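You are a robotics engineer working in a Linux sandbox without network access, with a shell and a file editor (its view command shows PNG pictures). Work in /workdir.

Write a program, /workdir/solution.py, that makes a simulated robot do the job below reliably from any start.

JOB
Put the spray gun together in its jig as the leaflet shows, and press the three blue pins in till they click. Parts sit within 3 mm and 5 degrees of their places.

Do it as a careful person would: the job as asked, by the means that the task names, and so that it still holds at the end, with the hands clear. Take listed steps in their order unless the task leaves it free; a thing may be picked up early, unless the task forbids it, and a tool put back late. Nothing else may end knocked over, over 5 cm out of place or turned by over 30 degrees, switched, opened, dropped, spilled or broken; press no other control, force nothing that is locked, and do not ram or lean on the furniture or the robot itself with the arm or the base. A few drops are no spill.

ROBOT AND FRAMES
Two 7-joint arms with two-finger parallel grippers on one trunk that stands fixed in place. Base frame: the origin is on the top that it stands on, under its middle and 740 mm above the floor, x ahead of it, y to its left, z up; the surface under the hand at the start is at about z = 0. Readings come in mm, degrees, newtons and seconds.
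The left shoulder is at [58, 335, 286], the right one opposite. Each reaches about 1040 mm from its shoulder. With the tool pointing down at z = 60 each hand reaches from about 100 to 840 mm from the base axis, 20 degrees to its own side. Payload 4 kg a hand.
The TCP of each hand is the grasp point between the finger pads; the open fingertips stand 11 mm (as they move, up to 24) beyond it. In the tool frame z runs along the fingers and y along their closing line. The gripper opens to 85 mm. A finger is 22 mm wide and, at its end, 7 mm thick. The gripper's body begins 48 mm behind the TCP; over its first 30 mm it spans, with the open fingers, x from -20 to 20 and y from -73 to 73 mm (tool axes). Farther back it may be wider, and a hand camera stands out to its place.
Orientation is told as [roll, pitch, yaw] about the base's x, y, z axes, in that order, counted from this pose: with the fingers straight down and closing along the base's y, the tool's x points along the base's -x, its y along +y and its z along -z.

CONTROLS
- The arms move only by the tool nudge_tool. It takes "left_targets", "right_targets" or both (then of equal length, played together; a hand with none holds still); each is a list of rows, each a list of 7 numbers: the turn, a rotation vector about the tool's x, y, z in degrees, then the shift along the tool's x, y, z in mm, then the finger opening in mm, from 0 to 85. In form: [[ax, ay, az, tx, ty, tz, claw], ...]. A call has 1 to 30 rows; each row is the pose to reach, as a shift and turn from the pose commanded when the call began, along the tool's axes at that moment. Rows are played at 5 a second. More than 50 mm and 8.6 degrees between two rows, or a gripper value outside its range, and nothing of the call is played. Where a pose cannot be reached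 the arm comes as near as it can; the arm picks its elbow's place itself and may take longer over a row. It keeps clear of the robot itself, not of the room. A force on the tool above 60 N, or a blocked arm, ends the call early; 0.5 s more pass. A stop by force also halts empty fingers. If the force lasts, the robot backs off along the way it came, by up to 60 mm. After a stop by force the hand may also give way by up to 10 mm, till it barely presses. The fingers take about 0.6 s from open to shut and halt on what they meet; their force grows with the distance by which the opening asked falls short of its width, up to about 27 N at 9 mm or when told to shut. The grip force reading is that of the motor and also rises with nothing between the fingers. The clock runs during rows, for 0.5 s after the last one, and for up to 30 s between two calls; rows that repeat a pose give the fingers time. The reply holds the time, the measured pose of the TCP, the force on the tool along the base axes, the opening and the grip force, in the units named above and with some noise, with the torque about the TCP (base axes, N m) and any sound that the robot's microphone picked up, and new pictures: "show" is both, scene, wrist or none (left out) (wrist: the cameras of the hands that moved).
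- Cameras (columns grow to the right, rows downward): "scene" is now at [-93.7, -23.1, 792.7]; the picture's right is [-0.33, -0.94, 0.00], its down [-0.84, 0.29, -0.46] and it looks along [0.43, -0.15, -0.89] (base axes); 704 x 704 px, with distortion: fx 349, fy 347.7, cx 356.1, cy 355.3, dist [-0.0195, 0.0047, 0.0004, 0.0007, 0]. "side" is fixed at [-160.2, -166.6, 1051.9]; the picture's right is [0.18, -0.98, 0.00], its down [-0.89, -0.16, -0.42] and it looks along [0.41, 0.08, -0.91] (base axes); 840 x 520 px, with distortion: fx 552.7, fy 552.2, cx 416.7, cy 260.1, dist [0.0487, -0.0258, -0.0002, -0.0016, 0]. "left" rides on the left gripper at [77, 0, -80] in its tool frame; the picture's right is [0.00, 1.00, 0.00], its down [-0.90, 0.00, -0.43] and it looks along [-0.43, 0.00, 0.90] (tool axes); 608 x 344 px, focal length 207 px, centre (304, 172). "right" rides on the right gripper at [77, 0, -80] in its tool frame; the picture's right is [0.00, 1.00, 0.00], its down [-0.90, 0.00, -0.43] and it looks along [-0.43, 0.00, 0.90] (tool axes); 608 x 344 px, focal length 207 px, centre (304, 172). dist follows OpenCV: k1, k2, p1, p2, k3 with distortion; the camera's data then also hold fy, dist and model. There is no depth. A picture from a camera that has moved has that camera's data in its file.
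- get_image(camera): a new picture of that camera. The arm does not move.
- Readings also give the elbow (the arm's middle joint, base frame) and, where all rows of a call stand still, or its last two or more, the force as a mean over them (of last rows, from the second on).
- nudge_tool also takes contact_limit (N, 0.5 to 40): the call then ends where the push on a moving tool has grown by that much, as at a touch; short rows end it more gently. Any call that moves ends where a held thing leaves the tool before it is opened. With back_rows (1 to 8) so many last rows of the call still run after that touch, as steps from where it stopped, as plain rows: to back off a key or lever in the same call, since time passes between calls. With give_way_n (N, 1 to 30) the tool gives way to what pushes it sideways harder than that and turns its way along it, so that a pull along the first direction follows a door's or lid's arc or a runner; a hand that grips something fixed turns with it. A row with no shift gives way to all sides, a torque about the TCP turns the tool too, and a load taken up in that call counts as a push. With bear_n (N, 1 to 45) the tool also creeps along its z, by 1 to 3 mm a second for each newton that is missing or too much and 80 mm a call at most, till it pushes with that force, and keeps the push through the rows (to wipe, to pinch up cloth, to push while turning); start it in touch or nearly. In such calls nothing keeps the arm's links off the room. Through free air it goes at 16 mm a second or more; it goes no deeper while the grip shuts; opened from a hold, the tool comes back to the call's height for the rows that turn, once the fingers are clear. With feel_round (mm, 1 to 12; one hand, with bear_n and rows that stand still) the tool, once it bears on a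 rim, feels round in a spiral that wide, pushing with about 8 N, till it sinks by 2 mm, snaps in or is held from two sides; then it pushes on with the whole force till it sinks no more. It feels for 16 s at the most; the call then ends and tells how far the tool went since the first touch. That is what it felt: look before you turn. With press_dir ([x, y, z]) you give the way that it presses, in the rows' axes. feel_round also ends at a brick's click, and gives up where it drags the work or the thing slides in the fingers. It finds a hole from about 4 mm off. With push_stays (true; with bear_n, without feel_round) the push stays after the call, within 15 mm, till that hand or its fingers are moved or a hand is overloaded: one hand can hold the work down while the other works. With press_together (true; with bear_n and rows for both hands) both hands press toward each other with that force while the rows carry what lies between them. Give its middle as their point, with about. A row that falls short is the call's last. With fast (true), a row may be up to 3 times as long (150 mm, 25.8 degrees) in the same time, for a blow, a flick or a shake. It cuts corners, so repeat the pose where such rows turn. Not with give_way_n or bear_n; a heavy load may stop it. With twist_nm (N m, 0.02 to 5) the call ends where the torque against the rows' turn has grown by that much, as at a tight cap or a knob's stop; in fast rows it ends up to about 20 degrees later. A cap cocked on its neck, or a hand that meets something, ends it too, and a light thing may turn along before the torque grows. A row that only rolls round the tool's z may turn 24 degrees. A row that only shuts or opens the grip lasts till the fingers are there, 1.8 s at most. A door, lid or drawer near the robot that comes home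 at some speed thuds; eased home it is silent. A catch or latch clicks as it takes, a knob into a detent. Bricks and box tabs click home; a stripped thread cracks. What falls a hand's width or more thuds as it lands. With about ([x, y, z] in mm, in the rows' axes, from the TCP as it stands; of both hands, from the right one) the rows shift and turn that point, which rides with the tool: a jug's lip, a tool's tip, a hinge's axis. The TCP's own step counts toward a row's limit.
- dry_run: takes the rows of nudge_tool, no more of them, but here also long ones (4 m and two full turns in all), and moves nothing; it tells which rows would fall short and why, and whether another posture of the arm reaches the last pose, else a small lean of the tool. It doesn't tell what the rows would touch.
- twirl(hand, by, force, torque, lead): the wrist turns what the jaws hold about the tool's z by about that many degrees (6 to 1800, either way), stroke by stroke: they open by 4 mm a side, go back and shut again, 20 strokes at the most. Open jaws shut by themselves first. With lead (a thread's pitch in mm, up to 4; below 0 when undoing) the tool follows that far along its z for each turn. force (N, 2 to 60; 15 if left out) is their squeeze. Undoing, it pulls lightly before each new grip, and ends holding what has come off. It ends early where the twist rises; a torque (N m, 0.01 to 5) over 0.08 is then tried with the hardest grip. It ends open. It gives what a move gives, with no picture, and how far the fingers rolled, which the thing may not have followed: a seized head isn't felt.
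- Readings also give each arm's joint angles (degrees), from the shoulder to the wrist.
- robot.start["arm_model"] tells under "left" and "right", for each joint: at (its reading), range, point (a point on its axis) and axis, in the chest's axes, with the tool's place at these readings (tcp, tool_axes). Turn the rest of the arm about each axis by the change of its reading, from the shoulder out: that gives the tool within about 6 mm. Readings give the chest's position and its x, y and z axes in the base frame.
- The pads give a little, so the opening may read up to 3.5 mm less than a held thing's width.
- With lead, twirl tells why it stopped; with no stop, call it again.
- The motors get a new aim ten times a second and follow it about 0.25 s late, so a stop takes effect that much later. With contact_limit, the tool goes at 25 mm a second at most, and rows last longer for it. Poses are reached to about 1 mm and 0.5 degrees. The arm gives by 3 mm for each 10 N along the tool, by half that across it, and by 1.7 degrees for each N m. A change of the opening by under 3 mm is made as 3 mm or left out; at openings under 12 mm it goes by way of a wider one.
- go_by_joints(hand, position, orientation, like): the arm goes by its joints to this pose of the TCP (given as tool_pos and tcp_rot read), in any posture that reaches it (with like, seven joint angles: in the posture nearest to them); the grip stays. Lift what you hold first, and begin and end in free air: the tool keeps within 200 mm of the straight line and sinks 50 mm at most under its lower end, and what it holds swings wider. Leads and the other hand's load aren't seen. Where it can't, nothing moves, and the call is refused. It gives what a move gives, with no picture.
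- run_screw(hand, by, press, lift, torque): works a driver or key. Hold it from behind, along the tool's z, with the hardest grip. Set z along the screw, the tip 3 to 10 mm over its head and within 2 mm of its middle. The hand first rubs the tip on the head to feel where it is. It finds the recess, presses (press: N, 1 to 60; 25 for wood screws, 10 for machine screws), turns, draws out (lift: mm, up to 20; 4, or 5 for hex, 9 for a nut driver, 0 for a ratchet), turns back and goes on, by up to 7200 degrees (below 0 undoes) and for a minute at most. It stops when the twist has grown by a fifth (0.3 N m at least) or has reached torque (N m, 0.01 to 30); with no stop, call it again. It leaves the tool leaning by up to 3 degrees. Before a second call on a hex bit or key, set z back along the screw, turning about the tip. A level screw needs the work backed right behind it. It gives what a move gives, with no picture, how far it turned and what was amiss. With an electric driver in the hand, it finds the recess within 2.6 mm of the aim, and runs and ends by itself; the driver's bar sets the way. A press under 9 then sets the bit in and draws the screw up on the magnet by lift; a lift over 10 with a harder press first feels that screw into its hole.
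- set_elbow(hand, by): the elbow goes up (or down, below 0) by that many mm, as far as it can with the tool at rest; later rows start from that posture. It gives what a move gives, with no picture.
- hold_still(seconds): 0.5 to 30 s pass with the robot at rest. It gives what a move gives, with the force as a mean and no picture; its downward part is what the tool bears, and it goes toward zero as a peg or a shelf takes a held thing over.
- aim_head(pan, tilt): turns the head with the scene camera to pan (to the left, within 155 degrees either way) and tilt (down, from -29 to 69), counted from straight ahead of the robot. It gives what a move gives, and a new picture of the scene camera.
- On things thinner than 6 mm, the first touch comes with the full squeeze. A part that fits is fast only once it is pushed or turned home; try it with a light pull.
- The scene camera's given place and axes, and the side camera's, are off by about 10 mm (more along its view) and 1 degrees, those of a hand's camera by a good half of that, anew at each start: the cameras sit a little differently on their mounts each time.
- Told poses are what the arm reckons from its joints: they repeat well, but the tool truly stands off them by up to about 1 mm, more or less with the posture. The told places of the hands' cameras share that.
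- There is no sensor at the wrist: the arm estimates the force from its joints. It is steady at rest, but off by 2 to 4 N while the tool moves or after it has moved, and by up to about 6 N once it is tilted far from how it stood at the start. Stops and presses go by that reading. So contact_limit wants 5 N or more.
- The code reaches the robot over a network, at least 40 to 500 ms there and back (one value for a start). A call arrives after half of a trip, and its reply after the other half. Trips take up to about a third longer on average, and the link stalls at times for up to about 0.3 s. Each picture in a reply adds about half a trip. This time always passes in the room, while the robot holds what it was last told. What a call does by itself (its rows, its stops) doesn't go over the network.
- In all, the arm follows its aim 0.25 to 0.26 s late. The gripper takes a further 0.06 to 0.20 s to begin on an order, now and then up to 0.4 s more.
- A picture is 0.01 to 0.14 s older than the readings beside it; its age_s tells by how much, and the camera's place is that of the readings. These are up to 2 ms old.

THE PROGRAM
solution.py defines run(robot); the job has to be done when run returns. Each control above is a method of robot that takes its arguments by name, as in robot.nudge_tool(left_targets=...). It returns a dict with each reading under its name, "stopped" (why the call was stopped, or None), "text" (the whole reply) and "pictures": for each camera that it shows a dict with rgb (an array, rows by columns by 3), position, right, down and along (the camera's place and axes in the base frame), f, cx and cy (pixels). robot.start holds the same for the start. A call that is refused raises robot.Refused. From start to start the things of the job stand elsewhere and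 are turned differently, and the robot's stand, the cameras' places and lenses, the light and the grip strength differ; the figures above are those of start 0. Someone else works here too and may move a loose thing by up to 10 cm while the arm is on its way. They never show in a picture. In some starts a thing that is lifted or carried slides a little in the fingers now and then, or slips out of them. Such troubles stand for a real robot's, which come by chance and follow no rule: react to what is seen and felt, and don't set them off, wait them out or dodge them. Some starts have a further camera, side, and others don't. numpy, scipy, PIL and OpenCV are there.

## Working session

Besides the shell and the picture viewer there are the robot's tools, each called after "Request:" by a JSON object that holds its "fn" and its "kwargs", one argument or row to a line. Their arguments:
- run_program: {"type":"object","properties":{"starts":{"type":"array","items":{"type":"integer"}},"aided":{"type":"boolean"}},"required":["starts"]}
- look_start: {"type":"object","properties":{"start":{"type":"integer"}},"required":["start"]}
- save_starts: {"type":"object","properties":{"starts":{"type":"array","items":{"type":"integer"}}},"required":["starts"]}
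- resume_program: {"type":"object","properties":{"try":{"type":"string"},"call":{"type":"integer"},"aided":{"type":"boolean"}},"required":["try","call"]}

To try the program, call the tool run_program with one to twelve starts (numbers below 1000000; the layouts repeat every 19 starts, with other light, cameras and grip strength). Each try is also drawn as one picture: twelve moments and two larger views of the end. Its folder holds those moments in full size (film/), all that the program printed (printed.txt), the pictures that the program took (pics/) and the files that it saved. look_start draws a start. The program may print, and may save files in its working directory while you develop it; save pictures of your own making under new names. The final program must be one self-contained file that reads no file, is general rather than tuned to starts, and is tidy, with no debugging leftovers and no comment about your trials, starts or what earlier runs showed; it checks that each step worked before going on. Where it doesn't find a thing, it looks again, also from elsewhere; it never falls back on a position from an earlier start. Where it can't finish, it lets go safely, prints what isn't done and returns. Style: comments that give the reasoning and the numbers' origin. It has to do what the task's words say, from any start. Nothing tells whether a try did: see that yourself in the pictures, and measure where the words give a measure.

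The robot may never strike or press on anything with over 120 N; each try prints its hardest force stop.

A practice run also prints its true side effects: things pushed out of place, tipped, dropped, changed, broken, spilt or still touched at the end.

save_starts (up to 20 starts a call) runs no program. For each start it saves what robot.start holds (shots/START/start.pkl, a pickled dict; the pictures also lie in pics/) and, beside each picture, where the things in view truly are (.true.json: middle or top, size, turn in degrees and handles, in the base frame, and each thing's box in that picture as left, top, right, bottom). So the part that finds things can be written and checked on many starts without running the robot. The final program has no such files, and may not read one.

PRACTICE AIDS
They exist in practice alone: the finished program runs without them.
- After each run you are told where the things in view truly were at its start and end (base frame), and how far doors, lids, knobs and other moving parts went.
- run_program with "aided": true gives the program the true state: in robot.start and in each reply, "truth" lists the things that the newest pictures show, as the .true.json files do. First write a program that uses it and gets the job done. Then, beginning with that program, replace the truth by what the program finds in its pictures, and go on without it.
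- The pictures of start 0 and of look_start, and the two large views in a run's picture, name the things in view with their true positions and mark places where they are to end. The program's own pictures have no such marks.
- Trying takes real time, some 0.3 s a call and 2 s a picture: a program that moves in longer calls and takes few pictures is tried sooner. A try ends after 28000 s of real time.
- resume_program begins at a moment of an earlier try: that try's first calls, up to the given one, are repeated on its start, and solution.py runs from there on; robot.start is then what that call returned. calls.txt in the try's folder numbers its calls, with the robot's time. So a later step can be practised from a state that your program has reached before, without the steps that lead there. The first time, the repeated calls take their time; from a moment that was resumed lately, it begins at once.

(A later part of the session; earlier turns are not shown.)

Request:
{"fn": "run_program", "kwargs": {
  "starts": [0,1,2,3,4,5],
  "aided": true
}}

```text
start 0: the program ran to its end; ended at 625 s after 208 calls; force stops 0; side effects: none; picture: runs/011_start0/film.png
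truly, at the start (base frame, mm): safety catch middle [162.0, -141.0, 10.0], turned 101.0 degrees; trigger middle [322.0, 221.0, 10.0], turned 88.0 degrees; gun valve middle [471.0, 55.0, 10.0], turned -91.0 degrees; gun cover middle [264.0, -448.0, 7.0], turned 7.0 degrees; trigger spring middle [507.0, 132.0, 25.0], turned -95.0 degrees; push pin middle [326.0, 29.0, 6.0], turned -3.0 degrees; push pin middle [101.0, 185.0, 6.0], turned 50.0 degrees; push pin middle [112.0, 47.0, 6.0], turned -118.0 degrees; gun shell middle [364.0, -199.0, 20.0], turned -90.0 degrees; leaflet middle [609.0, -291.0, 133.0], turned -85.0 degrees; pump manifold middle [440.0, 330.0, 28.0], turned -90.0 degrees; parts block middle [485.0, 134.0, 11.0], turned -95.0 degrees; plunger seal middle [340.0, 277.0, 5.0], turned -90.0 degrees; plunger seal middle [340.0, 341.0, 5.0], turned -90.0 degrees; plunger seal middle [340.0, 405.0, 5.0], turned -90.0 degrees; brass ring middle [270.0, 277.0, 5.0], turned -90.0 degrees
truly, at the end (base frame, mm): safety catch middle [298.0, -227.0, 19.0], turned -91.0 degrees; trigger middle [355.0, -199.0, 20.0], turned -90.0 degrees; gun valve middle [349.0, -177.0, 20.0], turned -90.0 degrees; gun cover middle [365.0, -199.0, 27.0], turned -90.0 degrees; trigger spring middle [420.0, -178.0, 20.0], turned -90.0 degrees; push pin middle [423.0, -125.0, 25.0], turned 147.0 degrees; push pin middle [299.0, -277.0, 25.0], turned -106.0 degrees; push pin middle [429.0, -261.0, 26.0], turned -88.0 degrees; brass ring middle [270.0, 405.0, 5.0], turned -90.0 degrees; plunger seal middle [340.0, 405.0, 5.0], turned -90.0 degrees
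#180 Setback: the pin 3 doesn't go down to its place. | #204 The spray gun is put together. [624s]

start 1: the program ran to its end; ended at 537 s after 177 calls; force stops 0; side effects: none; picture: runs/011_start1/film.png
truly, at the start (base frame, mm): safety catch middle [218.0, 65.0, 10.0], turned -68.0 degrees; trigger middle [349.0, 30.0, 10.0], turned -89.0 degrees; gun valve middle [377.0, 45.0, 10.0], turned -90.0 degrees; gun cover middle [242.0, -554.0, 7.0], turned 96.0 degrees; trigger spring middle [407.0, 121.0, 25.0], turned -92.0 degrees; push pin middle [430.0, 193.0, 6.0], turned -41.0 degrees; push pin middle [233.0, -106.0, 6.0], turned 68.0 degrees; push pin middle [173.0, 174.0, 6.0], turned -48.0 degrees; leaflet middle [603.0, -239.0, 133.0], turned -87.0 degrees; gun shell middle [364.0, -199.0, 20.0], turned -90.0 degrees; parts block middle [385.0, 122.0, 11.0], turned -92.0 degrees; pump manifold middle [440.0, 330.0, 28.0], turned -90.0 degrees; plunger seal middle [340.0, 277.0, 5.0], turned -90.0 degrees; brass ring middle [270.0, 277.0, 5.0], turned -90.0 degrees; plunger seal middle [340.0, 341.0, 5.0], turned -90.0 degrees; brass ring middle [270.0, 341.0, 5.0], turned -90.0 degrees
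truly, at the end (base frame, mm): safety catch middle [298.0, -226.0, 19.0], turned -90.0 degrees; trigger middle [354.0, -198.0, 20.0], turned -90.0 degrees; gun valve middle [349.0, -177.0, 20.0], turned -90.0 degrees; gun cover middle [364.0, -198.0, 27.0], turned -90.0 degrees; trigger spring middle [419.0, -178.0, 20.0], turned -90.0 degrees; push pin middle [298.0, -277.0, 25.0], turned -103.0 degrees; push pin middle [423.0, -125.0, 25.0], turned 117.0 degrees; push pin middle [428.0, -261.0, 25.0], turned -58.0 degrees; ceramic plunger middle [340.0, 735.0, 20.0], turned -90.0 degrees; ceramic plunger middle [340.0, 793.0, 20.0], turned -90.0 degrees; ceramic plunger middle [340.0, 851.0, 20.0], turned -90.0 degrees; brass ring middle [270.0, 405.0, 5.0], turned -90.0 degrees; plunger seal middle [340.0, 405.0, 5.0], turned -90.0 degrees
#172 The spray gun is put together. [537s]

start 2: the program ran to its end; ended at 488 s after 168 calls; force stops 0; side effects: none; picture: runs/011_start2/film.png
truly, at the start (base frame, mm): safety catch middle [184.0, 5.0, 10.0], turned -108.0 degrees; trigger middle [502.0, -62.0, 10.0], turned 2.0 degrees; gun valve middle [377.0, 95.0, 10.0], turned -90.0 degrees; gun cover middle [315.0, -458.0, 7.0], turned 113.0 degrees; trigger spring middle [373.0, 127.0, 25.0], turned -109.0 degrees; push pin middle [93.0, 79.0, 6.0], turned 55.0 degrees; push pin middle [191.0, 238.0, 6.0], turned 106.0 degrees; push pin middle [168.0, -136.0, 6.0], turned 172.0 degrees; leaflet middle [629.0, -150.0, 133.0], turned -90.0 degrees; parts block middle [352.0, 134.0, 11.0], turned -109.0 degrees; gun shell middle [364.0, -149.0, 20.0], turned -90.0 degrees; pump manifold middle [440.0, 380.0, 28.0], turned -90.0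 degrees; plunger seal middle [340.0, 327.0, 5.0], turned -90.0 degrees; brass ring middle [270.0, 327.0, 5.0], turned -90.0 degrees; plunger seal middle [340.0, 391.0, 5.0], turned -90.0 degrees; brass ring middle [270.0, 391.0, 5.0], turned -90.0 degrees
truly, at the end (base frame, mm): safety catch middle [298.0, -175.0, 20.0], turned -90.0 degrees; trigger middle [354.0, -148.0, 20.0], turned -91.0 degrees; gun valve middle [349.0, -127.0, 20.0], turned -90.0 degrees; gun cover middle [364.0, -148.0, 27.0], turned -90.0 degrees; trigger spring middle [421.0, -127.0, 20.0], turned -91.0 degrees; push pin middle [428.0, -211.0, 25.0], turned 95.0 degrees; push pin middle [298.0, -226.0, 25.0], turned -52.0 degrees; push pin middle [424.0, -75.0, 26.0], turned -90.0 degrees; ceramic plunger middle [340.0, 785.0, 20.0], turned -90.0 degrees; brass ring middle [270.0, 455.0, 5.0], turned -90.0 degrees; ceramic plunger middle [340.0, 843.0, 20.0], turned -90.0 degrees; plunger seal middle [340.0, 455.0, 5.0], turned -90.0 degrees; brass ring middle [270.0, 391.0, 5.0], turned -90.0 degrees; ceramic plunger middle [340.0, 901.0, 20.0], turned -90.0 degrees; plunger seal middle [340.0, 391.0, 5.0], turned -90.0 degrees
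#162 The spray gun is put together. [487s]

start 3: the program ran to its end; ended at 527 s after 185 calls; force stops 0; side effects: none; picture: runs/011_start3/film.png
truly, at the start (base frame, mm): safety catch middle [226.0, -46.0, 10.0], turned -39.0 degrees; trigger middle [192.0, -191.0, 10.0], turned 160.0 degrees; gun valve middle [374.0, 78.0, 10.0], turned -92.0 degrees; gun cover middle [205.0, -502.0, 7.0], turned 14.0 degrees; trigger spring middle [359.0, 107.0, 25.0], turned -108.0 degrees; push pin middle [380.0, -59.0, 6.0], turned -135.0 degrees; push pin middle [325.0, 216.0, 6.0], turned 153.0 degrees; push pin middle [166.0, 78.0, 6.0], turned 174.0 degrees; leaflet middle [610.0, -220.0, 133.0], turned -94.0 degrees; pump manifold middle [440.0, 330.0, 28.0], turned -90.0 degrees; plunger seal middle [340.0, 277.0, 5.0], turned -90.0 degrees; plunger seal middle [340.0, 341.0, 5.0], turned -90.0 degrees; gun shell middle [364.0, -199.0, 20.0], turned -90.0 degrees; plunger seal middle [340.0, 405.0, 5.0], turned -90.0 degrees; parts block middle [338.0, 114.0, 11.0], turned -108.0 degrees; brass ring middle [270.0, 277.0, 5.0], turned -90.0 degrees
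truly, at the end (base frame, mm): safety catch middle [297.0, -227.0, 19.0], turned -92.0 degrees; trigger middle [353.0, -200.0, 20.0], turned -90.0 degrees; gun valve middle [349.0, -178.0, 20.0], turned -90.0 degrees; gun cover middle [364.0, -199.0, 27.0], turned -90.0 degrees; trigger spring middle [419.0, -181.0, 20.0], turned -90.0 degrees; push pin middle [423.0, -126.0, 26.0], turned 110.0 degrees; push pin middle [297.0, -277.0, 25.0], turned 83.0 degrees; push pin middle [427.0, -262.0, 26.0], turned 101.0 degrees; brass ring middle [270.0, 405.0, 5.0], turned -90.0 degrees; plunger seal middle [340.0, 405.0, 5.0], turned -90.0 degrees
#40 Setback: the trigger isn't where it was. | #149 Setback: pin 2 doesn't click in. | #185 The spray gun is put together. [527s]

start 4: the program ran to its end; ended at 734 s after 277 calls; force stops 0; side effects: none; picture: runs/011_start4/film.png
truly, at the start (base frame, mm): safety catch middle [122.0, 219.0, 10.0], turned 76.0 degrees; trigger middle [340.0, 42.0, 10.0], turned -77.0 degrees; gun valve middle [377.0, 95.0, 10.0], turned -90.0 degrees; gun cover middle [295.0, -458.0, 7.0], turned 172.0 degrees; trigger spring middle [414.0, 173.0, 25.0], turned -87.0 degrees; push pin middle [163.0, -131.0, 6.0], turned 63.0 degrees; push pin middle [101.0, 118.0, 6.0], turned 128.0 degrees; push pin middle [377.0, 274.0, 6.0], turned -67.0 degrees; pump manifold middle [440.0, 380.0, 28.0], turned -90.0 degrees; leaflet middle [602.0, -133.0, 133.0], turned -90.0 degrees; plunger seal middle [340.0, 455.0, 5.0], turned -90.0 degrees; plunger seal middle [340.0, 391.0, 5.0], turned -90.0 degrees; gun shell middle [364.0, -149.0, 20.0], turned -90.0 degrees; plunger seal middle [340.0, 327.0, 5.0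], turned -90.0 degrees; leaflet middle [629.0, 620.0, 133.0], turned -90.0 degrees; brass ring middle [270.0, 455.0, 5.0], turned -90.0 degrees
truly, at the end (base frame, mm): safety catch middle [297.0, -175.0, 19.0], turned -91.0 degrees; trigger middle [354.0, -147.0, 20.0], turned -91.0 degrees; gun valve middle [349.0, -127.0, 20.0], turned -91.0 degrees; gun cover middle [364.0, -148.0, 27.0], turned -90.0 degrees; trigger spring middle [420.0, -129.0, 20.0], turned -90.0 degrees; push pin middle [423.0, -75.0, 25.0], turned -178.0 degrees; push pin middle [427.0, -211.0, 25.0], turned 131.0 degrees; push pin middle [297.0, -226.0, 26.0], turned 145.0 degrees; ceramic plunger middle [340.0, 785.0, 20.0], turned -90.0 degrees; brass ring middle [270.0, 455.0, 5.0], turned -90.0 degrees; ceramic plunger middle [340.0, 843.0, 20.0], turned -90.0 degrees; plunger seal middle [340.0, 455.0, 5.0], turned -90.0 degrees; brass ring middle [270.0, 391.0, 5.0], turned -90.0 degrees; ceramic plunger middle [340.0, 901.0, 20.0], turned -90.0 degrees
#15 Setback: the arm finds no free way. | #17 Setback: the arm finds no free way. | #82 Setback: the valve doesn't seem to sit right. | #95 Setback: the cover slipped out of the fingers. | #120 Setback: the pin 1 isn't where it was. | #231 Setback: the pin 3 doesn't go down to its place. | #272 The spray gun is put together. [733s]

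start 5: the program ran to its end; ended at 600 s after 186 calls; force stops 0; side effects: none; picture: runs/011_start5/film.png
truly, at the start (base frame, mm): safety catch middle [355.0, 234.0, 10.0], turned -20.0 degrees; trigger middle [109.0, -8.0, 10.0], turned -30.0 degrees; gun valve middle [327.0, 95.0, 10.0], turned -90.0 degrees; gun cover middle [286.0, -426.0, 7.0], turned -117.0 degrees; trigger spring middle [335.0, 111.0, 25.0], turned -64.0 degrees; push pin middle [230.0, 250.0, 6.0], turned 161.0 degrees; push pin middle [182.0, -33.0, 6.0], turned 121.0 degrees; push pin middle [463.0, 245.0, 6.0], turned -93.0 degrees; pump manifold middle [390.0, 380.0, 28.0], turned -90.0 degrees; leaflet middle [551.0, -78.0, 133.0], turned -92.0 degrees; parts block middle [315.0, 102.0, 11.0], turned -64.0 degrees; plunger seal middle [290.0, 327.0, 5.0], turned -90.0 degrees; gun shell middle [314.0, -149.0, 20.0], turned -90.0 degrees; plunger seal middle [290.0, 391.0, 5.0], turned -90.0 degrees; brass ring middle [220.0, 327.0, 5.0], turned -90.0 degrees; plunger seal middle [290.0, 455.0, 5.0], turned -90.0 degrees
truly, at the end (base frame, mm): safety catch middle [247.0, -177.0, 19.0], turned -90.0 degrees; trigger middle [304.0, -148.0, 20.0], turned -90.0 degrees; gun valve middle [298.0, -128.0, 20.0], turned -90.0 degrees; gun cover middle [314.0, -149.0, 27.0], turned -90.0 degrees; trigger spring middle [369.0, -128.0, 20.0], turned -90.0 degrees; push pin middle [378.0, -211.0, 25.0], turned 129.0 degrees; push pin middle [372.0, -75.0, 25.0], turned -177.0 degrees; push pin middle [248.0, -228.0, 26.0], turned 103.0 degrees; brass ring middle [220.0, 455.0, 5.0], turned -90.0 degrees; ceramic plunger middle [290.0, 843.0, 20.0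], turned -90.0 degrees; plunger seal middle [290.0, 455.0, 5.0], turned -90.0 degrees; brass ring middle [220.0, 391.0, 5.0], turned -90.0 degrees; ceramic plunger middle [290.0, 901.0, 20.0], turned -90.0 degrees; plunger seal middle [290.0, 391.0, 5.0], turned -90.0 degrees
#185 The spray gun is put together. [600s]
```

View /workdir/runs/011_start0/film.png

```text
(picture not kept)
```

```bash
cd /workdir; cat runs/011_start0/printed.txt; awk '/===== pin 1/,0' runs/011_start0/log.txt | cut -c1-190
```

```text
#180 Setback: the pin 3 doesn't go down to its place. | #204 The spray gun is put together. [624s]
===== pin 1 at call 100
    options (312.1,31.5,5.8|[ 0.  0. -3.]) 120 rF2:14.4 rF3:14.4 rF4:16.2 rF9:16.2
  #101 339s r go (290.9,30.5,63.7|180,-0,25) q[62,37,-16,120,66,38,-134]  
    fit v102 PIN [-0.5 -0.2  0.  -0.   0.6] 0.97/38
    fit v102 PIN [-0.8 -0.1 -0.   0. ] 1.00/36
    fit v102 PIN [ 0.1 -0.2 -0.   0.   0.  -0.3] 0.79/19
    options (312.0,30.3,7.4|[ 0.3 11.  -3. ]) 0 rD1:3.2 rD0:4.5 lD1:11.3 rF2:14.5
  #103 342s r go (295.3,31.1,68.0|177,-0,41) q[85,41,0,121,73,43,-154]  
    fit v104 PIN [ 1.4 -0.1 -0.  -0.7 -7.5] 0.97/35
    fit v104 PIN [ 1.1 -0.1 -0.  -0.7] 1.00/35
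  #105 348s r nu (303.2,31.1,24.6|176,0,52) gap 25.9 F[-3, 0, 1]  
  #106 349s r nu (303.2,31.1,24.6|176,0,52) gap 11.8 F[-3, 0, 1]  
      TRUTH push pin [326, 30, 6, -87, 90]
  #107 351s r nu (302.6,30.7,72.6|176,0,52) gap 11.8 F[0, 0, -1] off[0.4 0.2 0.1]  
      TRUTH push pin [325, 29, 54, -87, 90]
  #108 353s r go (314.3,14.7,74.2|194,0,42) q[57,44,-31,134,103,60,-163] off[ 0.7 -0.8  0.5]  
      TRUTH push pin [333, 20, 52, -2, 80]
   REFUSED go_by_joints [ 407. -114.   83.] [ 37.  41. -31. 123.  76.  61.  23.] go_by_joints was refused: it found no way there; nothing moved
   REFUSED go_by_joints [396. -98.  82.] [ 25.  44. -45. 112.  63.  67.  25.] go_by_joints was refused: it found no way there; nothing moved
  #109 358s r go (337.6,-17.7,76.7|227,-0,22) q[20,34,-38,132,99,21,-98] off[0.7 0.3 0.7]  
      TRUTH push pin [345, -10, 49, 42, 60]
  #110 364s r go (372.2,-66.0,79.8|-81,-0,-8) q[7,54,-64,106,57,68,4] off[-0.7 -0.   0.3]  
      TRUTH push pin [373, -72, 51, 96, 29]
  #111 366s r go (383.9,-82.0,81.4|-64,-0,-18) q[16,49,-53,106,57,69,18] off[-0.2  0.7  0.2]  
      TRUTH push pin [389, -91, 54, 113, 20]
  #112 367s r go (395.5,-97.7,83.0|-47,0,-28) q[26,46,-45,111,64,68,25] off[-0.6 -0.   0.3]  
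      TRUTH push pin [406, -109, 58, 130, 9]
  #113 368s r go (407.1,-114.0,84.0|-30,-0,-38) q[38,42,-30,122,76,60,23] off[-0.2  0.7  0.1]  
      TRUTH push pin [424, -123, 62, 147, 1]
    fit v114 PIN [-0.1 -0.   0.1  0.  -0.4 -0. ] 0.74/31
    fit v114 PLATE+GUN [ 1.6 -1.  -0.2 -0.3 -0.9 -0.1 -0.2 -0.5] 1.00/118 0.93/290
  #115 372s r nu (406.5,-116.0,59.8|-30,0,-37) gap 11.8 F[-1, 1, 2] off[-0.2  0.5 -0.4]  
      TRUTH push pin [423, -125, 38, 147, 1]
  #116 373s r nu (406.6,-115.9,59.2|-30,0,-37) gap 17.8 F[1, 1, 0] off[-1.2  0.9 -0.4]  
  #117 376s r nu (396.6,-110.8,100.7|-30,0,-37) gap 85.1 F[-2, -1, -2]  
    fit v118 PLATE+GUN [ 1.4 -0.1  0.2 -0.8 -0.9 -0.  -0.5 -0.7] 0.85/143 0.91/262
    blob v118 (421.1,-124.4,50.0|[ 69.5  69.2 -69.5]) moved [-2.3  1.3] 0.83 
    sits pin 1 True
  #119 380s r go (423.5,-126.0,101.9|-40,0,0) q[5,36,-36,108,28,45,84]  
  #120 382s r nu (423.3,-125.9,81.8|-40,-0,0) gap 0.0 F[-2, -1, 0]  
  #121 386s r nu (423.8,-125.4,62.4|-40,0,0) gap 0.0 F[-5, -3, 19]  snap
      TRUTH push pin [424, -125, 25, 147, 1]
  #122 389s r nu (423.4,-126.0,88.3|-40,0,-0) gap 85.1 F[-1, -1, -2]  
===== pin 2 at call 122
    options (117.7,60.0,5.8|[  -0.    -0.  -118.5]) 120 rD1:7.1 rF3:14.2 rF2:15.4 rF9:16.4
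  #123 394s r go (141.0,30.7,63.9|-30,0,25) q[32,39,-34,123,-10,23,100]  
    fit v124 PIN [ 0.2  0.6 -0.   1.7 -3.7] 0.90/40
    fit v124 PIN [ 0.3  0.6 -0.   1. ] 0.93/40
    fit v124 PIN [ 0.3  0.3 -0.  -0.  -1.8] 1.00/36
    fit v124 PIN [ 0.1 -0.1 -0.   0.1] 1.00/37
    fit v124 PIN [-0.1  0.2 -0.  -0.   0.  -0.1] 0.89/19
    fit v124 PIN [ 0.4  0.4  0.  -0.   0.  -0.5] 0.27/37
    options (117.7,58.7,5.7|[  -0.    -0.  -118.4]) 0 rD1:7.0 rF3:14.2 rF9:16.3 rF4:16.8
  #125 400s r go (128.5,79.3,62.5|62,0,52) q[61,74,-34,55,13,106,152]  
    fit v126 PIN [-0.2 -0.1 -0.   0.6  3.5] 0.82/34
    fit v126 PIN [-0.2 -0.1 -0.   0.6] 0.85/33
  #127 406s r nu (119.6,61.8,27.8|62,0,41) gap 25.9 F[-2, -2, 0]  
  #128 407s r nu (119.6,61.8,27.8|62,0,41) gap 11.8 F[-2, -2, -1]  
      TRUTH push pin [111, 47, 6, -34, 90]
  #129 409s r nu (119.3,61.9,75.3|62,0,41) gap 11.8 F[-1, -2, -4] off[-0.3  0.3 -1.2]  
      TRUTH push pin [111, 47, 53, -34, 90]
  #130 422s r go (428.2,-280.7,83.3|90,0,-38) q[-32,40,-16,116,-37,44,-40] off[-0.3  1.2 -1. ]  
      TRUTH push pin [427, -262, 62, -88, 11]
    fit v131 PIN [-0.   0.  -0.  -0.  -0.1  0. ] 0.16/31
    fit v131 PLATE+GUN [-0.6  0.8 -0.2 -0.5 -0.9  0.1 -0.4 -0.1] 0.65/181 0.90/253
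  #132 425s r nu (428.2,-278.3,59.4|90,0,-38) gap 11.8 F[-1, 2, 4] off[-1.2  0.4 -1.3]  
      TRUTH push pin [428, -259, 39, -89, 9]
  #133 427s r nu (428.7,-279.6,58.8|89,0,-38) gap 17.8 F[-1, 0, 2] off[-2.7 -0.1 -1. ]  
      TRUTH gun valve [350, -177, 20, -90, 0]
  #134 430s r nu (428.9,-290.0,100.2|90,-0,-38) gap 85.1 F[1, 0, -2]  
    fit v135 PLATE+GUN [-2.9  0.5 -0.2  0.3  1.8  0.5  0.1 -1.5] 0.94/161 0.93/252
    blob v135 (429.2,-258.9,51.1|[ 69.3  69.3 -69.3]) moved [-0.3  1. ] 0.76 
    sits pin 2 True
  #136 434s r go (430.1,-259.8,102.9|80,0,-0) q[25,27,20,117,-15,38,-95]  
  #137 435s r nu (429.6,-260.1,82.8|80,0,-0) gap 0.0 F[-2, -1, 0]  
  #138 440s r nu (429.9,-262.4,62.5|80,-0,0) gap 0.0 F[-2, 0, 0] TOUCH snap
      TRUTH push pin [429, -261, 26, -88, 0]
  #139 442s r nu (429.7,-260.0,97.9|80,-0,0) gap 85.1 F[0, 1, -1]  
===== pin 3 at call 139
    options (87.7,182.9,5.8|[ 0.   0.  49.5]) 120 rF3:14.6 rF2:14.6 rF4:16.3 rF9:16.3
  #140 456s r go (126.4,176.2,64.4|-30,-0,25) q[75,43,11,100,-48,46,120]  
    fit v141 PIN [-0.3 -0.9 -0.  -0.1 -0.4] 1.00/36
    fit v141 PIN [ 0.2 -0.3 -0.   0.1] 1.00/36
    fit v141 PIN [-0.1 -0.3 -0.  -0.   0.  -0.2] 0.89/19
    options (92.1,174.7,5.7|[ 0.   0.  49.6]) 0 rF2:14.6 rF3:14.6 rF4:16.3 rF9:16.3
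  #142 467s r go (95.3,178.4,70.5|230,-0,0) q[102,44,27,92,-25,49,-16]  
    fit v143 PIN [-0.2  0.3 -0.  -0.4 -7.2] 0.83/36
    fit v143 PIN [-0.3  0.2 -0.  -0.4] 0.83/36
  #144 471s r nu (94.2,177.9,25.1|229,-0,-0) gap 25.2 F[0, -1, 1]  
  #145 473s r nu (94.2,178.1,25.3|229,-0,-0) gap 11.8 F[0, -1, 1]  
      TRUTH push pin [100, 185, 6, -38, 90]
  #146 475s r nu (94.7,178.3,73.7|229,-0,-0) gap 11.8 F[0, -2, -2] off[-0.2  0.5  0.1]  
      TRUTH push pin [101, 185, 54, -38, 90]
  #147 480s r go (227.9,55.0,73.6|-30,0,-0) q[56,35,-16,110,15,37,70] off[-0.   0.3  0. ]  
      TRUTH push pin [220, 60, 54, 69, 90]
  #148 484s r nu (228.5,55.2,25.7|-30,0,-0) gap 11.8 F[1, -2, 1] off[ 0.4 -0.1  0.1]  
      TRUTH push pin [220, 60, 6, 69, 90]
  #149 485s r nu (228.5,55.2,25.7|-30,0,-0) gap 17.8 F[1, -2, 1] off[-0.3  2.6  0.1]  
      TRUTH push pin [222, 62, 6, 60, 90]
  #150 488s r nu (228.1,54.9,70.8|-30,-0,0) gap 85.1 F[-1, 0, -2]  
      TRUTH push pin [220, 59, 6, -124, 90]
    fit v151 PIN [ 0.5 -0.4  0.   0.1 -4.4] 1.00/35
    fit v151 PIN [ 0.4 -0.4  0.   0. ] 1.00/35
    fit v151 PIN [ 1.5 -0.9  0.   0.   0.  -0. ] 0.60/25
    options (232.1,52.4,5.8|[  0.   0. 150.]) 0 rD0:2.4 rD1:3.7 lD0:7.2 lD1:8.0
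  #152 493s r go (244.0,45.3,63.6|-30,-0,36) q[31,45,-14,106,-34,47,136]  
  #153 495s r go (254.8,39.6,58.9|-30,-0,60) q[20,60,-13,97,-42,67,152]  
    fit v154 PIN [-0.6  0.4 -0.  -0.4  4.3] 0.74/31
    fit v154 PIN [-0.6  0.4 -0.  -0.3] 0.74/31
  #155 501s r nu (236.3,50.3,26.2|-30,0,49) gap 25.2 F[-1, -1, -2]  
  #156 502s r nu (236.3,49.6,26.3|-30,0,49) gap 11.8 F[0, 0, -2]  
      TRUTH push pin [220, 59, 6, 72, 90]
  #157 504s r nu (236.3,49.6,74.2|-30,0,49) gap 11.8 F[0, -1, -3] off[ 0.1 -0.1 -1.9]  
      TRUTH push pin [220, 59, 54, 72, 90]
   REFUSED go_by_joints [ 310. -289.  135.] [ 16.  31.  39. 120. -34.  69.  -4.] go_by_joints was refused: it found no way there; nothing moved
   REFUSED go_by_joints [ 304. -261.  134.] [ 32.  28.  42. 121. -31.  64.  -2.] go_by_joints was refused: it found no way there; nothing moved
  #158 509s r go (261.3,-63.7,128.0|263,0,23) q[62,14,28,141,-68,25,110] off[ 0.  -0.4 -2.4]  
      TRUTH push pin [262, -56, 102, 81, 64]
  #159 517s r go (310.4,-288.8,85.1|130,0,-30) q[12,36,34,124,-38,61,1] off[-0.3 -0.3 -2. ]  
      TRUTH push pin [300, -276, 63, -51, 11]
    fit v160 PIN [-1.3  0.  -0.6 -0.  -2.1 -0. ] 0.23/30
    fit v160 PLATE+GUN [-0.7  1.7 -1.3 -0.7  0.   0.1  1.2 -0.3] 0.63/161 0.57/277
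  #161 520s r nu (311.1,-289.7,65.2|130,0,-30) gap 11.8 F[0, -1, -1] off[-0.6  0.4 -1.7] TOUCH 
      TRUTH push pin [300, -277, 43, -51, 11]
  #162 522s r nu (310.6,-289.2,85.0|130,0,-30) gap 11.8 F[0, 0, -6] off[-0.1  0.3 -2.2]  
    fit v163 PIN [-1.4  0.  -0.6 -0.  -2.2 -0. ] 0.23/30
    fit v163 PLATE+GUN [-0.6  1.9 -1.3 -0.6  0.1  0.1  1.2 -0.3] 0.62/162 0.58/277
  #164 526s r nu (309.4,-287.6,63.6|130,0,-30) gap 11.8 F[-1, 0, -1] off[-1.   0.6 -2.2] TOUCH 
      TRUTH push pin [298, -275, 42, -51, 11]
  #165 527s r nu (309.2,-287.8,85.2|130,0,-30) gap 11.8 F[-1, -1, -4] off[-0.1 -0.4 -1.9]  
      TRUTH push pin [298, -275, 63, -51, 11]
    fit v166 PIN [-1.4  0.  -0.6 -0.  -2.2 -0. ] 0.23/30
    fit v166 PLATE+GUN [-0.4  1.8 -1.3 -0.6  0.1  0.   1.2 -0.2] 0.64/163 0.61/266
  #167 530s r nu (313.4,-291.1,69.0|130,-0,-30) gap 11.8 F[0, -2, 1] off[-0.4 -0.3 -1.9] TOUCH 
      TRUTH push pin [303, -278, 47, -51, 11]
  #168 531s r nu (312.7,-291.6,84.7|131,-0,-30) gap 11.8 F[2, 0, -4] off[-0.4  0.1 -2.3]  
      TRUTH push pin [302, -279, 63, -51, 11]
    fit v169 PIN [-1.3  0.  -0.6 -0.  -2.1 -0. ] 0.23/30
    fit v169 PLATE+GUN [-0.8  1.5 -1.3 -0.7  0.1  0.2  1.2 -0.4] 0.61/161 0.62/284
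  #170 534s r nu (309.3,-291.2,65.1|130,-0,-30) gap 11.8 F[1, -2, 0] off[-0.4  0.7 -1.9] TOUCH 
      TRUTH push pin [298, -279, 43, -51, 11]
  #171 536s r nu (308.3,-291.4,85.1|130,-0,-30) gap 11.8 F[2, -1, -4] off[-0.5  0.6 -1.8]  
      TRUTH push pin [297, -279, 63, -51, 11]
    fit v172 PIN [-1.3  0.  -0.6 -0.  -2.1 -0. ] 0.23/30
    fit v172 PLATE+GUN [-0.8  1.6 -1.3 -0.4  0.1  0.1  1.2 -0.3] 0.60/164 0.61/262
  #173 539s r nu (312.4,-287.7,65.1|130,0,-30) gap 11.8 F[2, -1, 0] off[-0.2 -0.2 -2. ] TOUCH 
      TRUTH push pin [302, -275, 43, -51, 11]
  #174 541s r nu (311.9,-287.9,85.1|130,0,-30) gap 11.8 F[2, 0, -3] off[-0.7  0.1 -1.8]  
    fit v175 PIN [-1.3  0.  -0.6 -0.  -2.1 -0. ] 0.23/30
    fit v175 PLATE+GUN [-0.5  1.6 -1.3 -0.7  0.   0.1  1.1 -0.3] 0.62/160 0.60/282
  #176 544s r nu (307.5,-285.8,64.7|130,0,-30) gap 11.8 F[2, -1, -1] off[-0.6 -0.2 -2.3] TOUCH 
      TRUTH push pin [297, -273, 43, -51, 11]
  #177 546s r nu (307.1,-285.6,85.8|130,0,-30) gap 11.8 F[0, -2, -4] off[-0.7  0.4 -2.1]  
      TRUTH push pin [296, -273, 64, -51, 11]
    fit v178 PIN [-1.3  0.  -0.6 -0.  -2.1 -0. ] 0.23/30
    fit v178 PLATE+GUN [-0.6  1.5 -1.3 -0.6 -0.1  0.1  1.2 -0.2] 0.61/164 0.59/263
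  #179 549s r nu (314.2,-293.7,69.2|130,-0,-30) gap 11.8 F[1, -1, 1] off[-0.4  0.6 -1.6] TOUCH 
      TRUTH push pin [303, -281, 47, -51, 11]
  #180 550s r nu (313.8,-292.9,85.7|130,-0,-30) gap 11.8 F[1, -1, -4] off[-0.6  0.1 -2.1]  
Setback: the pin 3 doesn't go down to its place.
  #181 563s r go (319.5,32.0,120.6|150,-0,60) q[96,53,14,96,45,70,-145] off[ 0.6 -0.3 -2.2]  
      TRUTH push pin [339, 21, 105, 158, 101]
  #182 564s r go (319.5,32.1,70.7|150,-0,60) q[95,59,13,96,46,67,-149] off[ 0.6 -0.1 -2.1]  
      TRUTH push pin [339, 21, 55, 158, 101]
  #183 568s r nu (319.1,31.8,23.7|150,0,60) gap 11.8 F[-2, -2, 3] off[ 0.3 -0.1 -2.6]  
      TRUTH push pin [338, 21, 8, 157, 101]
  #184 569s r nu (319.1,31.8,23.5|150,0,60) gap 17.8 F[-2, -1, 2] off[-0.3  2.4  2. ]  
      TRUTH push pin [340, 17, 5, -102, 80]
  #185 572s r nu (305.9,39.7,59.3|150,-0,60) gap 85.1 F[-2, 0, -1]  
===== pin 3 at call 185
    options (328.4,26.7,5.8|[  0.   0. -30.]) 120 rD1:3.8 rD0:6.4 rF2:14.4 rF3:14.4
  #186 575s r go (305.6,20.0,64.2|180,-0,25) q[60,36,-17,121,68,37,-134]  
    fit v187 PIN [-1.4  0.7 -0.   0.9  4. ] 0.95/37
    fit v187 PIN [-1.5  0.7 -0.   0.8] 0.97/36
    fit v187 PIN [-0.  -0.2 -0.   0.   0.  -0.1] 0.84/19
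    options (327.4,23.3,7.4|[  2.7  10.8 -27.7]) 0 rD1:3.2 rD0:5.4 rF2:14.4 rF3:14.4
  #188 578s r go (312.3,31.3,67.8|153,0,41) q[73,48,-12,104,55,62,-151]  
    fit v189 PIN [ 0.3 -0.4 -0.  -0.   3.7] 1.00/33
    fit v189 PIN [ 0.2 -0.3 -0.  -0. ] 1.00/33
  #190 583s r nu (323.4,25.0,27.3|152,0,41) gap 25.5 F[-1, 1, 0]  
  #191 585s r nu (323.4,24.9,27.3|152,0,41) gap 11.8 F[-1, 1, 0]  
      TRUTH push pin [340, 16, 6, -106, 80]
  #192 587s r nu (323.2,25.4,75.6|152,0,41) gap 11.8 F[-3, 0, 0] off[ 0.7  0.  -0.6]  
      TRUTH push pin [339, 17, 54, -106, 80]
  #193 592s r go (312.7,-173.7,130.0|126,0,-9) q[-2,20,-31,126,3,38,-84] off[0.4 0.7 0.8]  
      TRUTH push pin [309, -170, 101, -95, 31]
  #194 595s r go (305.8,-294.0,83.1|110,-0,-38) q[-37,37,-16,126,-24,47,-27] off[ 0.4  0.6 -0. ]  
      TRUTH push pin [299, -277, 61, -106, 2]
    fit v195 PIN [ 0.  -0.  -0.  -0.   0.3  0. ] 0.29/31
    fit v195 PLATE+GUN [-0.3  0.8 -0.3 -0.5  0.1  0.3  0.3 -0.1] 0.44/185 0.74/296
  #196 599s r nu (305.5,-294.6,59.6|110,-0,-38) gap 11.8 F[1, 0, 3] off[-0.2  0.1 -0.1]  
      TRUTH push pin [299, -277, 38, -106, 1]
  #197 600s r nu (306.0,-294.6,59.3|110,-0,-38) gap 18.1 F[2, 0, 2] off[-0.4  0.6 -0.2]  
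  #198 603s r nu (309.5,-305.1,99.7|110,-0,-38) gap 85.1 F[1, 2, -3]  
    fit v199 PLATE+GUN [-1.6  1.5 -1.3  0.2  1.1  0.1  1.1 -1.1] 0.54/182 0.75/276
    blob v199 (299.5,-277.5,51.0|[ 69.4  69.2 -69.4]) moved [-0.  -1.3] 0.9 
    sits pin 3 True
  #200 608s r go (299.9,-276.1,102.9|120,0,0) q[-11,17,-29,138,17,28,-91]  
  #201 609s r nu (299.7,-276.0,82.7|120,-0,-0) gap 0.0 F[-1, -2, 0]  
  #202 614s r nu (299.7,-276.4,62.7|120,-0,-0) gap 0.0 F[0, -2, 3] TOUCH snap
      TRUTH push pin [299, -277, 25, -106, 0]
  #203 616s r nu (299.4,-275.8,97.6|120,0,-0) gap 85.1 F[0, 0, -1]  
  #204 624s r go (172.9,-640.1,340.3|200,-0,0) q[-132,33,-100,96,32,91,50]  
The spray gun is put together.
```

```bash
cd /workdir && awk '/#13[0-9] /{f=1} /===== pin 3/{f=0} f' runs/011_start3/log.txt | cut -c1-170 | head -90
```

```text
  #130 386s l go (205.1,74.1,59.0|-7,0,60) q[20,63,-24,94,-9,78,151]  
    fit v131 PIN [-0.6 -0.7 -0.   0.   2.6] 0.77/30
    fit v131 PIN [-0.7 -0.6  0.   0.1] 0.77/30
  #132 391s l nu (184.3,75.0,25.9|-6,0,49) gap 25.9 F[0, 1, 3]  
  #133 392s l nu (184.3,75.0,25.9|-6,0,49) gap 11.9 F[0, 1, 3]  
      TRUTH push pin [166, 77, 6, 85, 90]
  #134 394s l nu (184.2,75.3,73.4|-6,0,49) gap 11.9 F[-1, 1, 2] off[-0.   0.7 -2.6]  
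      TRUTH push pin [166, 78, 54, 86, 90]
  #135 397s l go (339.0,-142.3,131.7|-36,0,-3) q[50,41,-17,83,16,56,144] off[-0.1  1.  -3.3]  
      TRUTH push pin [343, -144, 106, 113, 39]
  #136 399s l go (415.7,-250.0,85.4|-50,-0,-30) q[52,48,-14,88,45,21,132] off[ 0.7  0.3 -3.5]  
      TRUTH push pin [425, -261, 64, 103, 13]
    fit v137 PIN [-0.5 -0.  -0.3  0.  -1.   0. ] 0.00/29
    fit v137 PLATE+GUN [-0.   1.1 -0.4 -0.4 -0.   0.1 -0.1 -0.2] 0.00/0 0.94/386
  #138 403s l nu (416.9,-250.2,64.5|-51,0,-30) gap 11.9 F[1, 1, 6] off[ 0.1  0.4 -2.8]  
      TRUTH push pin [427, -262, 43, 100, 12]
  #139 404s l nu (416.4,-249.6,81.2|-51,0,-30) gap 11.9 F[0, 0, 0] off[ 0.3  0.2 -3.4]  
      TRUTH push pin [426, -261, 60, 100, 12]
    fit v140 PIN [-0.1 -0.  -0.1  0.  -0.2  0. ] 0.00/27
    fit v140 PLATE+GUN [ 0.   1.4 -0.3 -0.6  0.   0.2 -0.1 -0.3] 0.00/0 0.95/380
  #141 408s l nu (418.5,-251.9,60.7|-51,-0,-30) gap 11.9 F[1, 1, 1] off[ 0.2  1.1 -2.8]  
      TRUTH push pin [429, -263, 39, 100, 13]
  #142 409s l nu (418.4,-251.9,60.5|-51,-0,-30) gap 17.6 F[0, 1, 1] off[ 0.   1.2 -2.9]  
      TRUTH safety catch [297, -226, 19, -92, 2]
      TRUTH push pin [429, -263, 39, 100, 10]
  #143 412s l nu (413.2,-245.3,103.1|-50,-0,-30) gap 85.0 F[1, 1, -1]  
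    fit v144 PLATE+GUN [-0.8 -0.1 -0.6 -0.1 -0.1 -0.  -0.1 -0. ] 0.00/0 0.96/358
    blob v144 (427.3,-263.3,50.7|[ 70.1  68.8 -70.1]) moved [ 1.8 -1.1] 0.64 
    sits pin 2 True
  #145 416s l go (425.2,-262.1,102.7|-20,-0,0) q[58,66,-2,32,2,82,141]  
  #146 417s l nu (425.1,-262.1,82.7|-20,0,-0) gap 0.0 F[0, 1, 0]  
  #147 422s l nu (425.5,-263.8,73.8|-20,-0,-0) gap 0.0 F[0, 2, 4] TOUCH 
      TRUTH push pin [428, -263, 36, 101, 10]
  #148 426s l nu (424.7,-261.9,66.8|-20,-0,0) gap 0.0 F[-7, 10, 26]  
      TRUTH push pin [428, -263, 29, 101, 5]
  #149 428s l nu (425.9,-260.9,78.2|-20,0,0) gap 85.3 F[0, 0, 1]  
      TRUTH push pin [427, -262, 29, 101, 1]
Setback: pin 2 doesn't click in.
===== pin 2 at call 149
  #150 434s l go (425.5,-228.1,95.6|90,0,25) q[50,48,2,80,-30,37,63]  
    fit v151 PLATE+GUN [-0.1  0.1 -0.1  0.3  0.2 -0.1 -0.6  0.2] 0.99/171 0.92/298
    blob v151 (425.9,-263.2,51.1|[ 70.   68.8 -70. ]) moved [ 0.2 -0. ] 0.89 
    sits pin 2 True
  #152 437s l go (425.5,-262.9,102.3|80,-0,-0) q[58,66,0,32,0,82,42]  
  #153 438s l nu (425.6,-262.9,83.2|80,-0,-0) gap 0.0 F[0, 1, 0]  
  #154 443s l nu (426.1,-263.9,63.2|80,-0,0) gap 0.0 F[-3, 2, 12]  snap
      TRUTH push pin [428, -262, 26, 101, 3]
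  #155 446s l nu (425.6,-262.1,88.5|80,0,0) gap 85.3 F[1, 1, 1]  
      TRUTH push pin [427, -262, 26, 101, 1]
```

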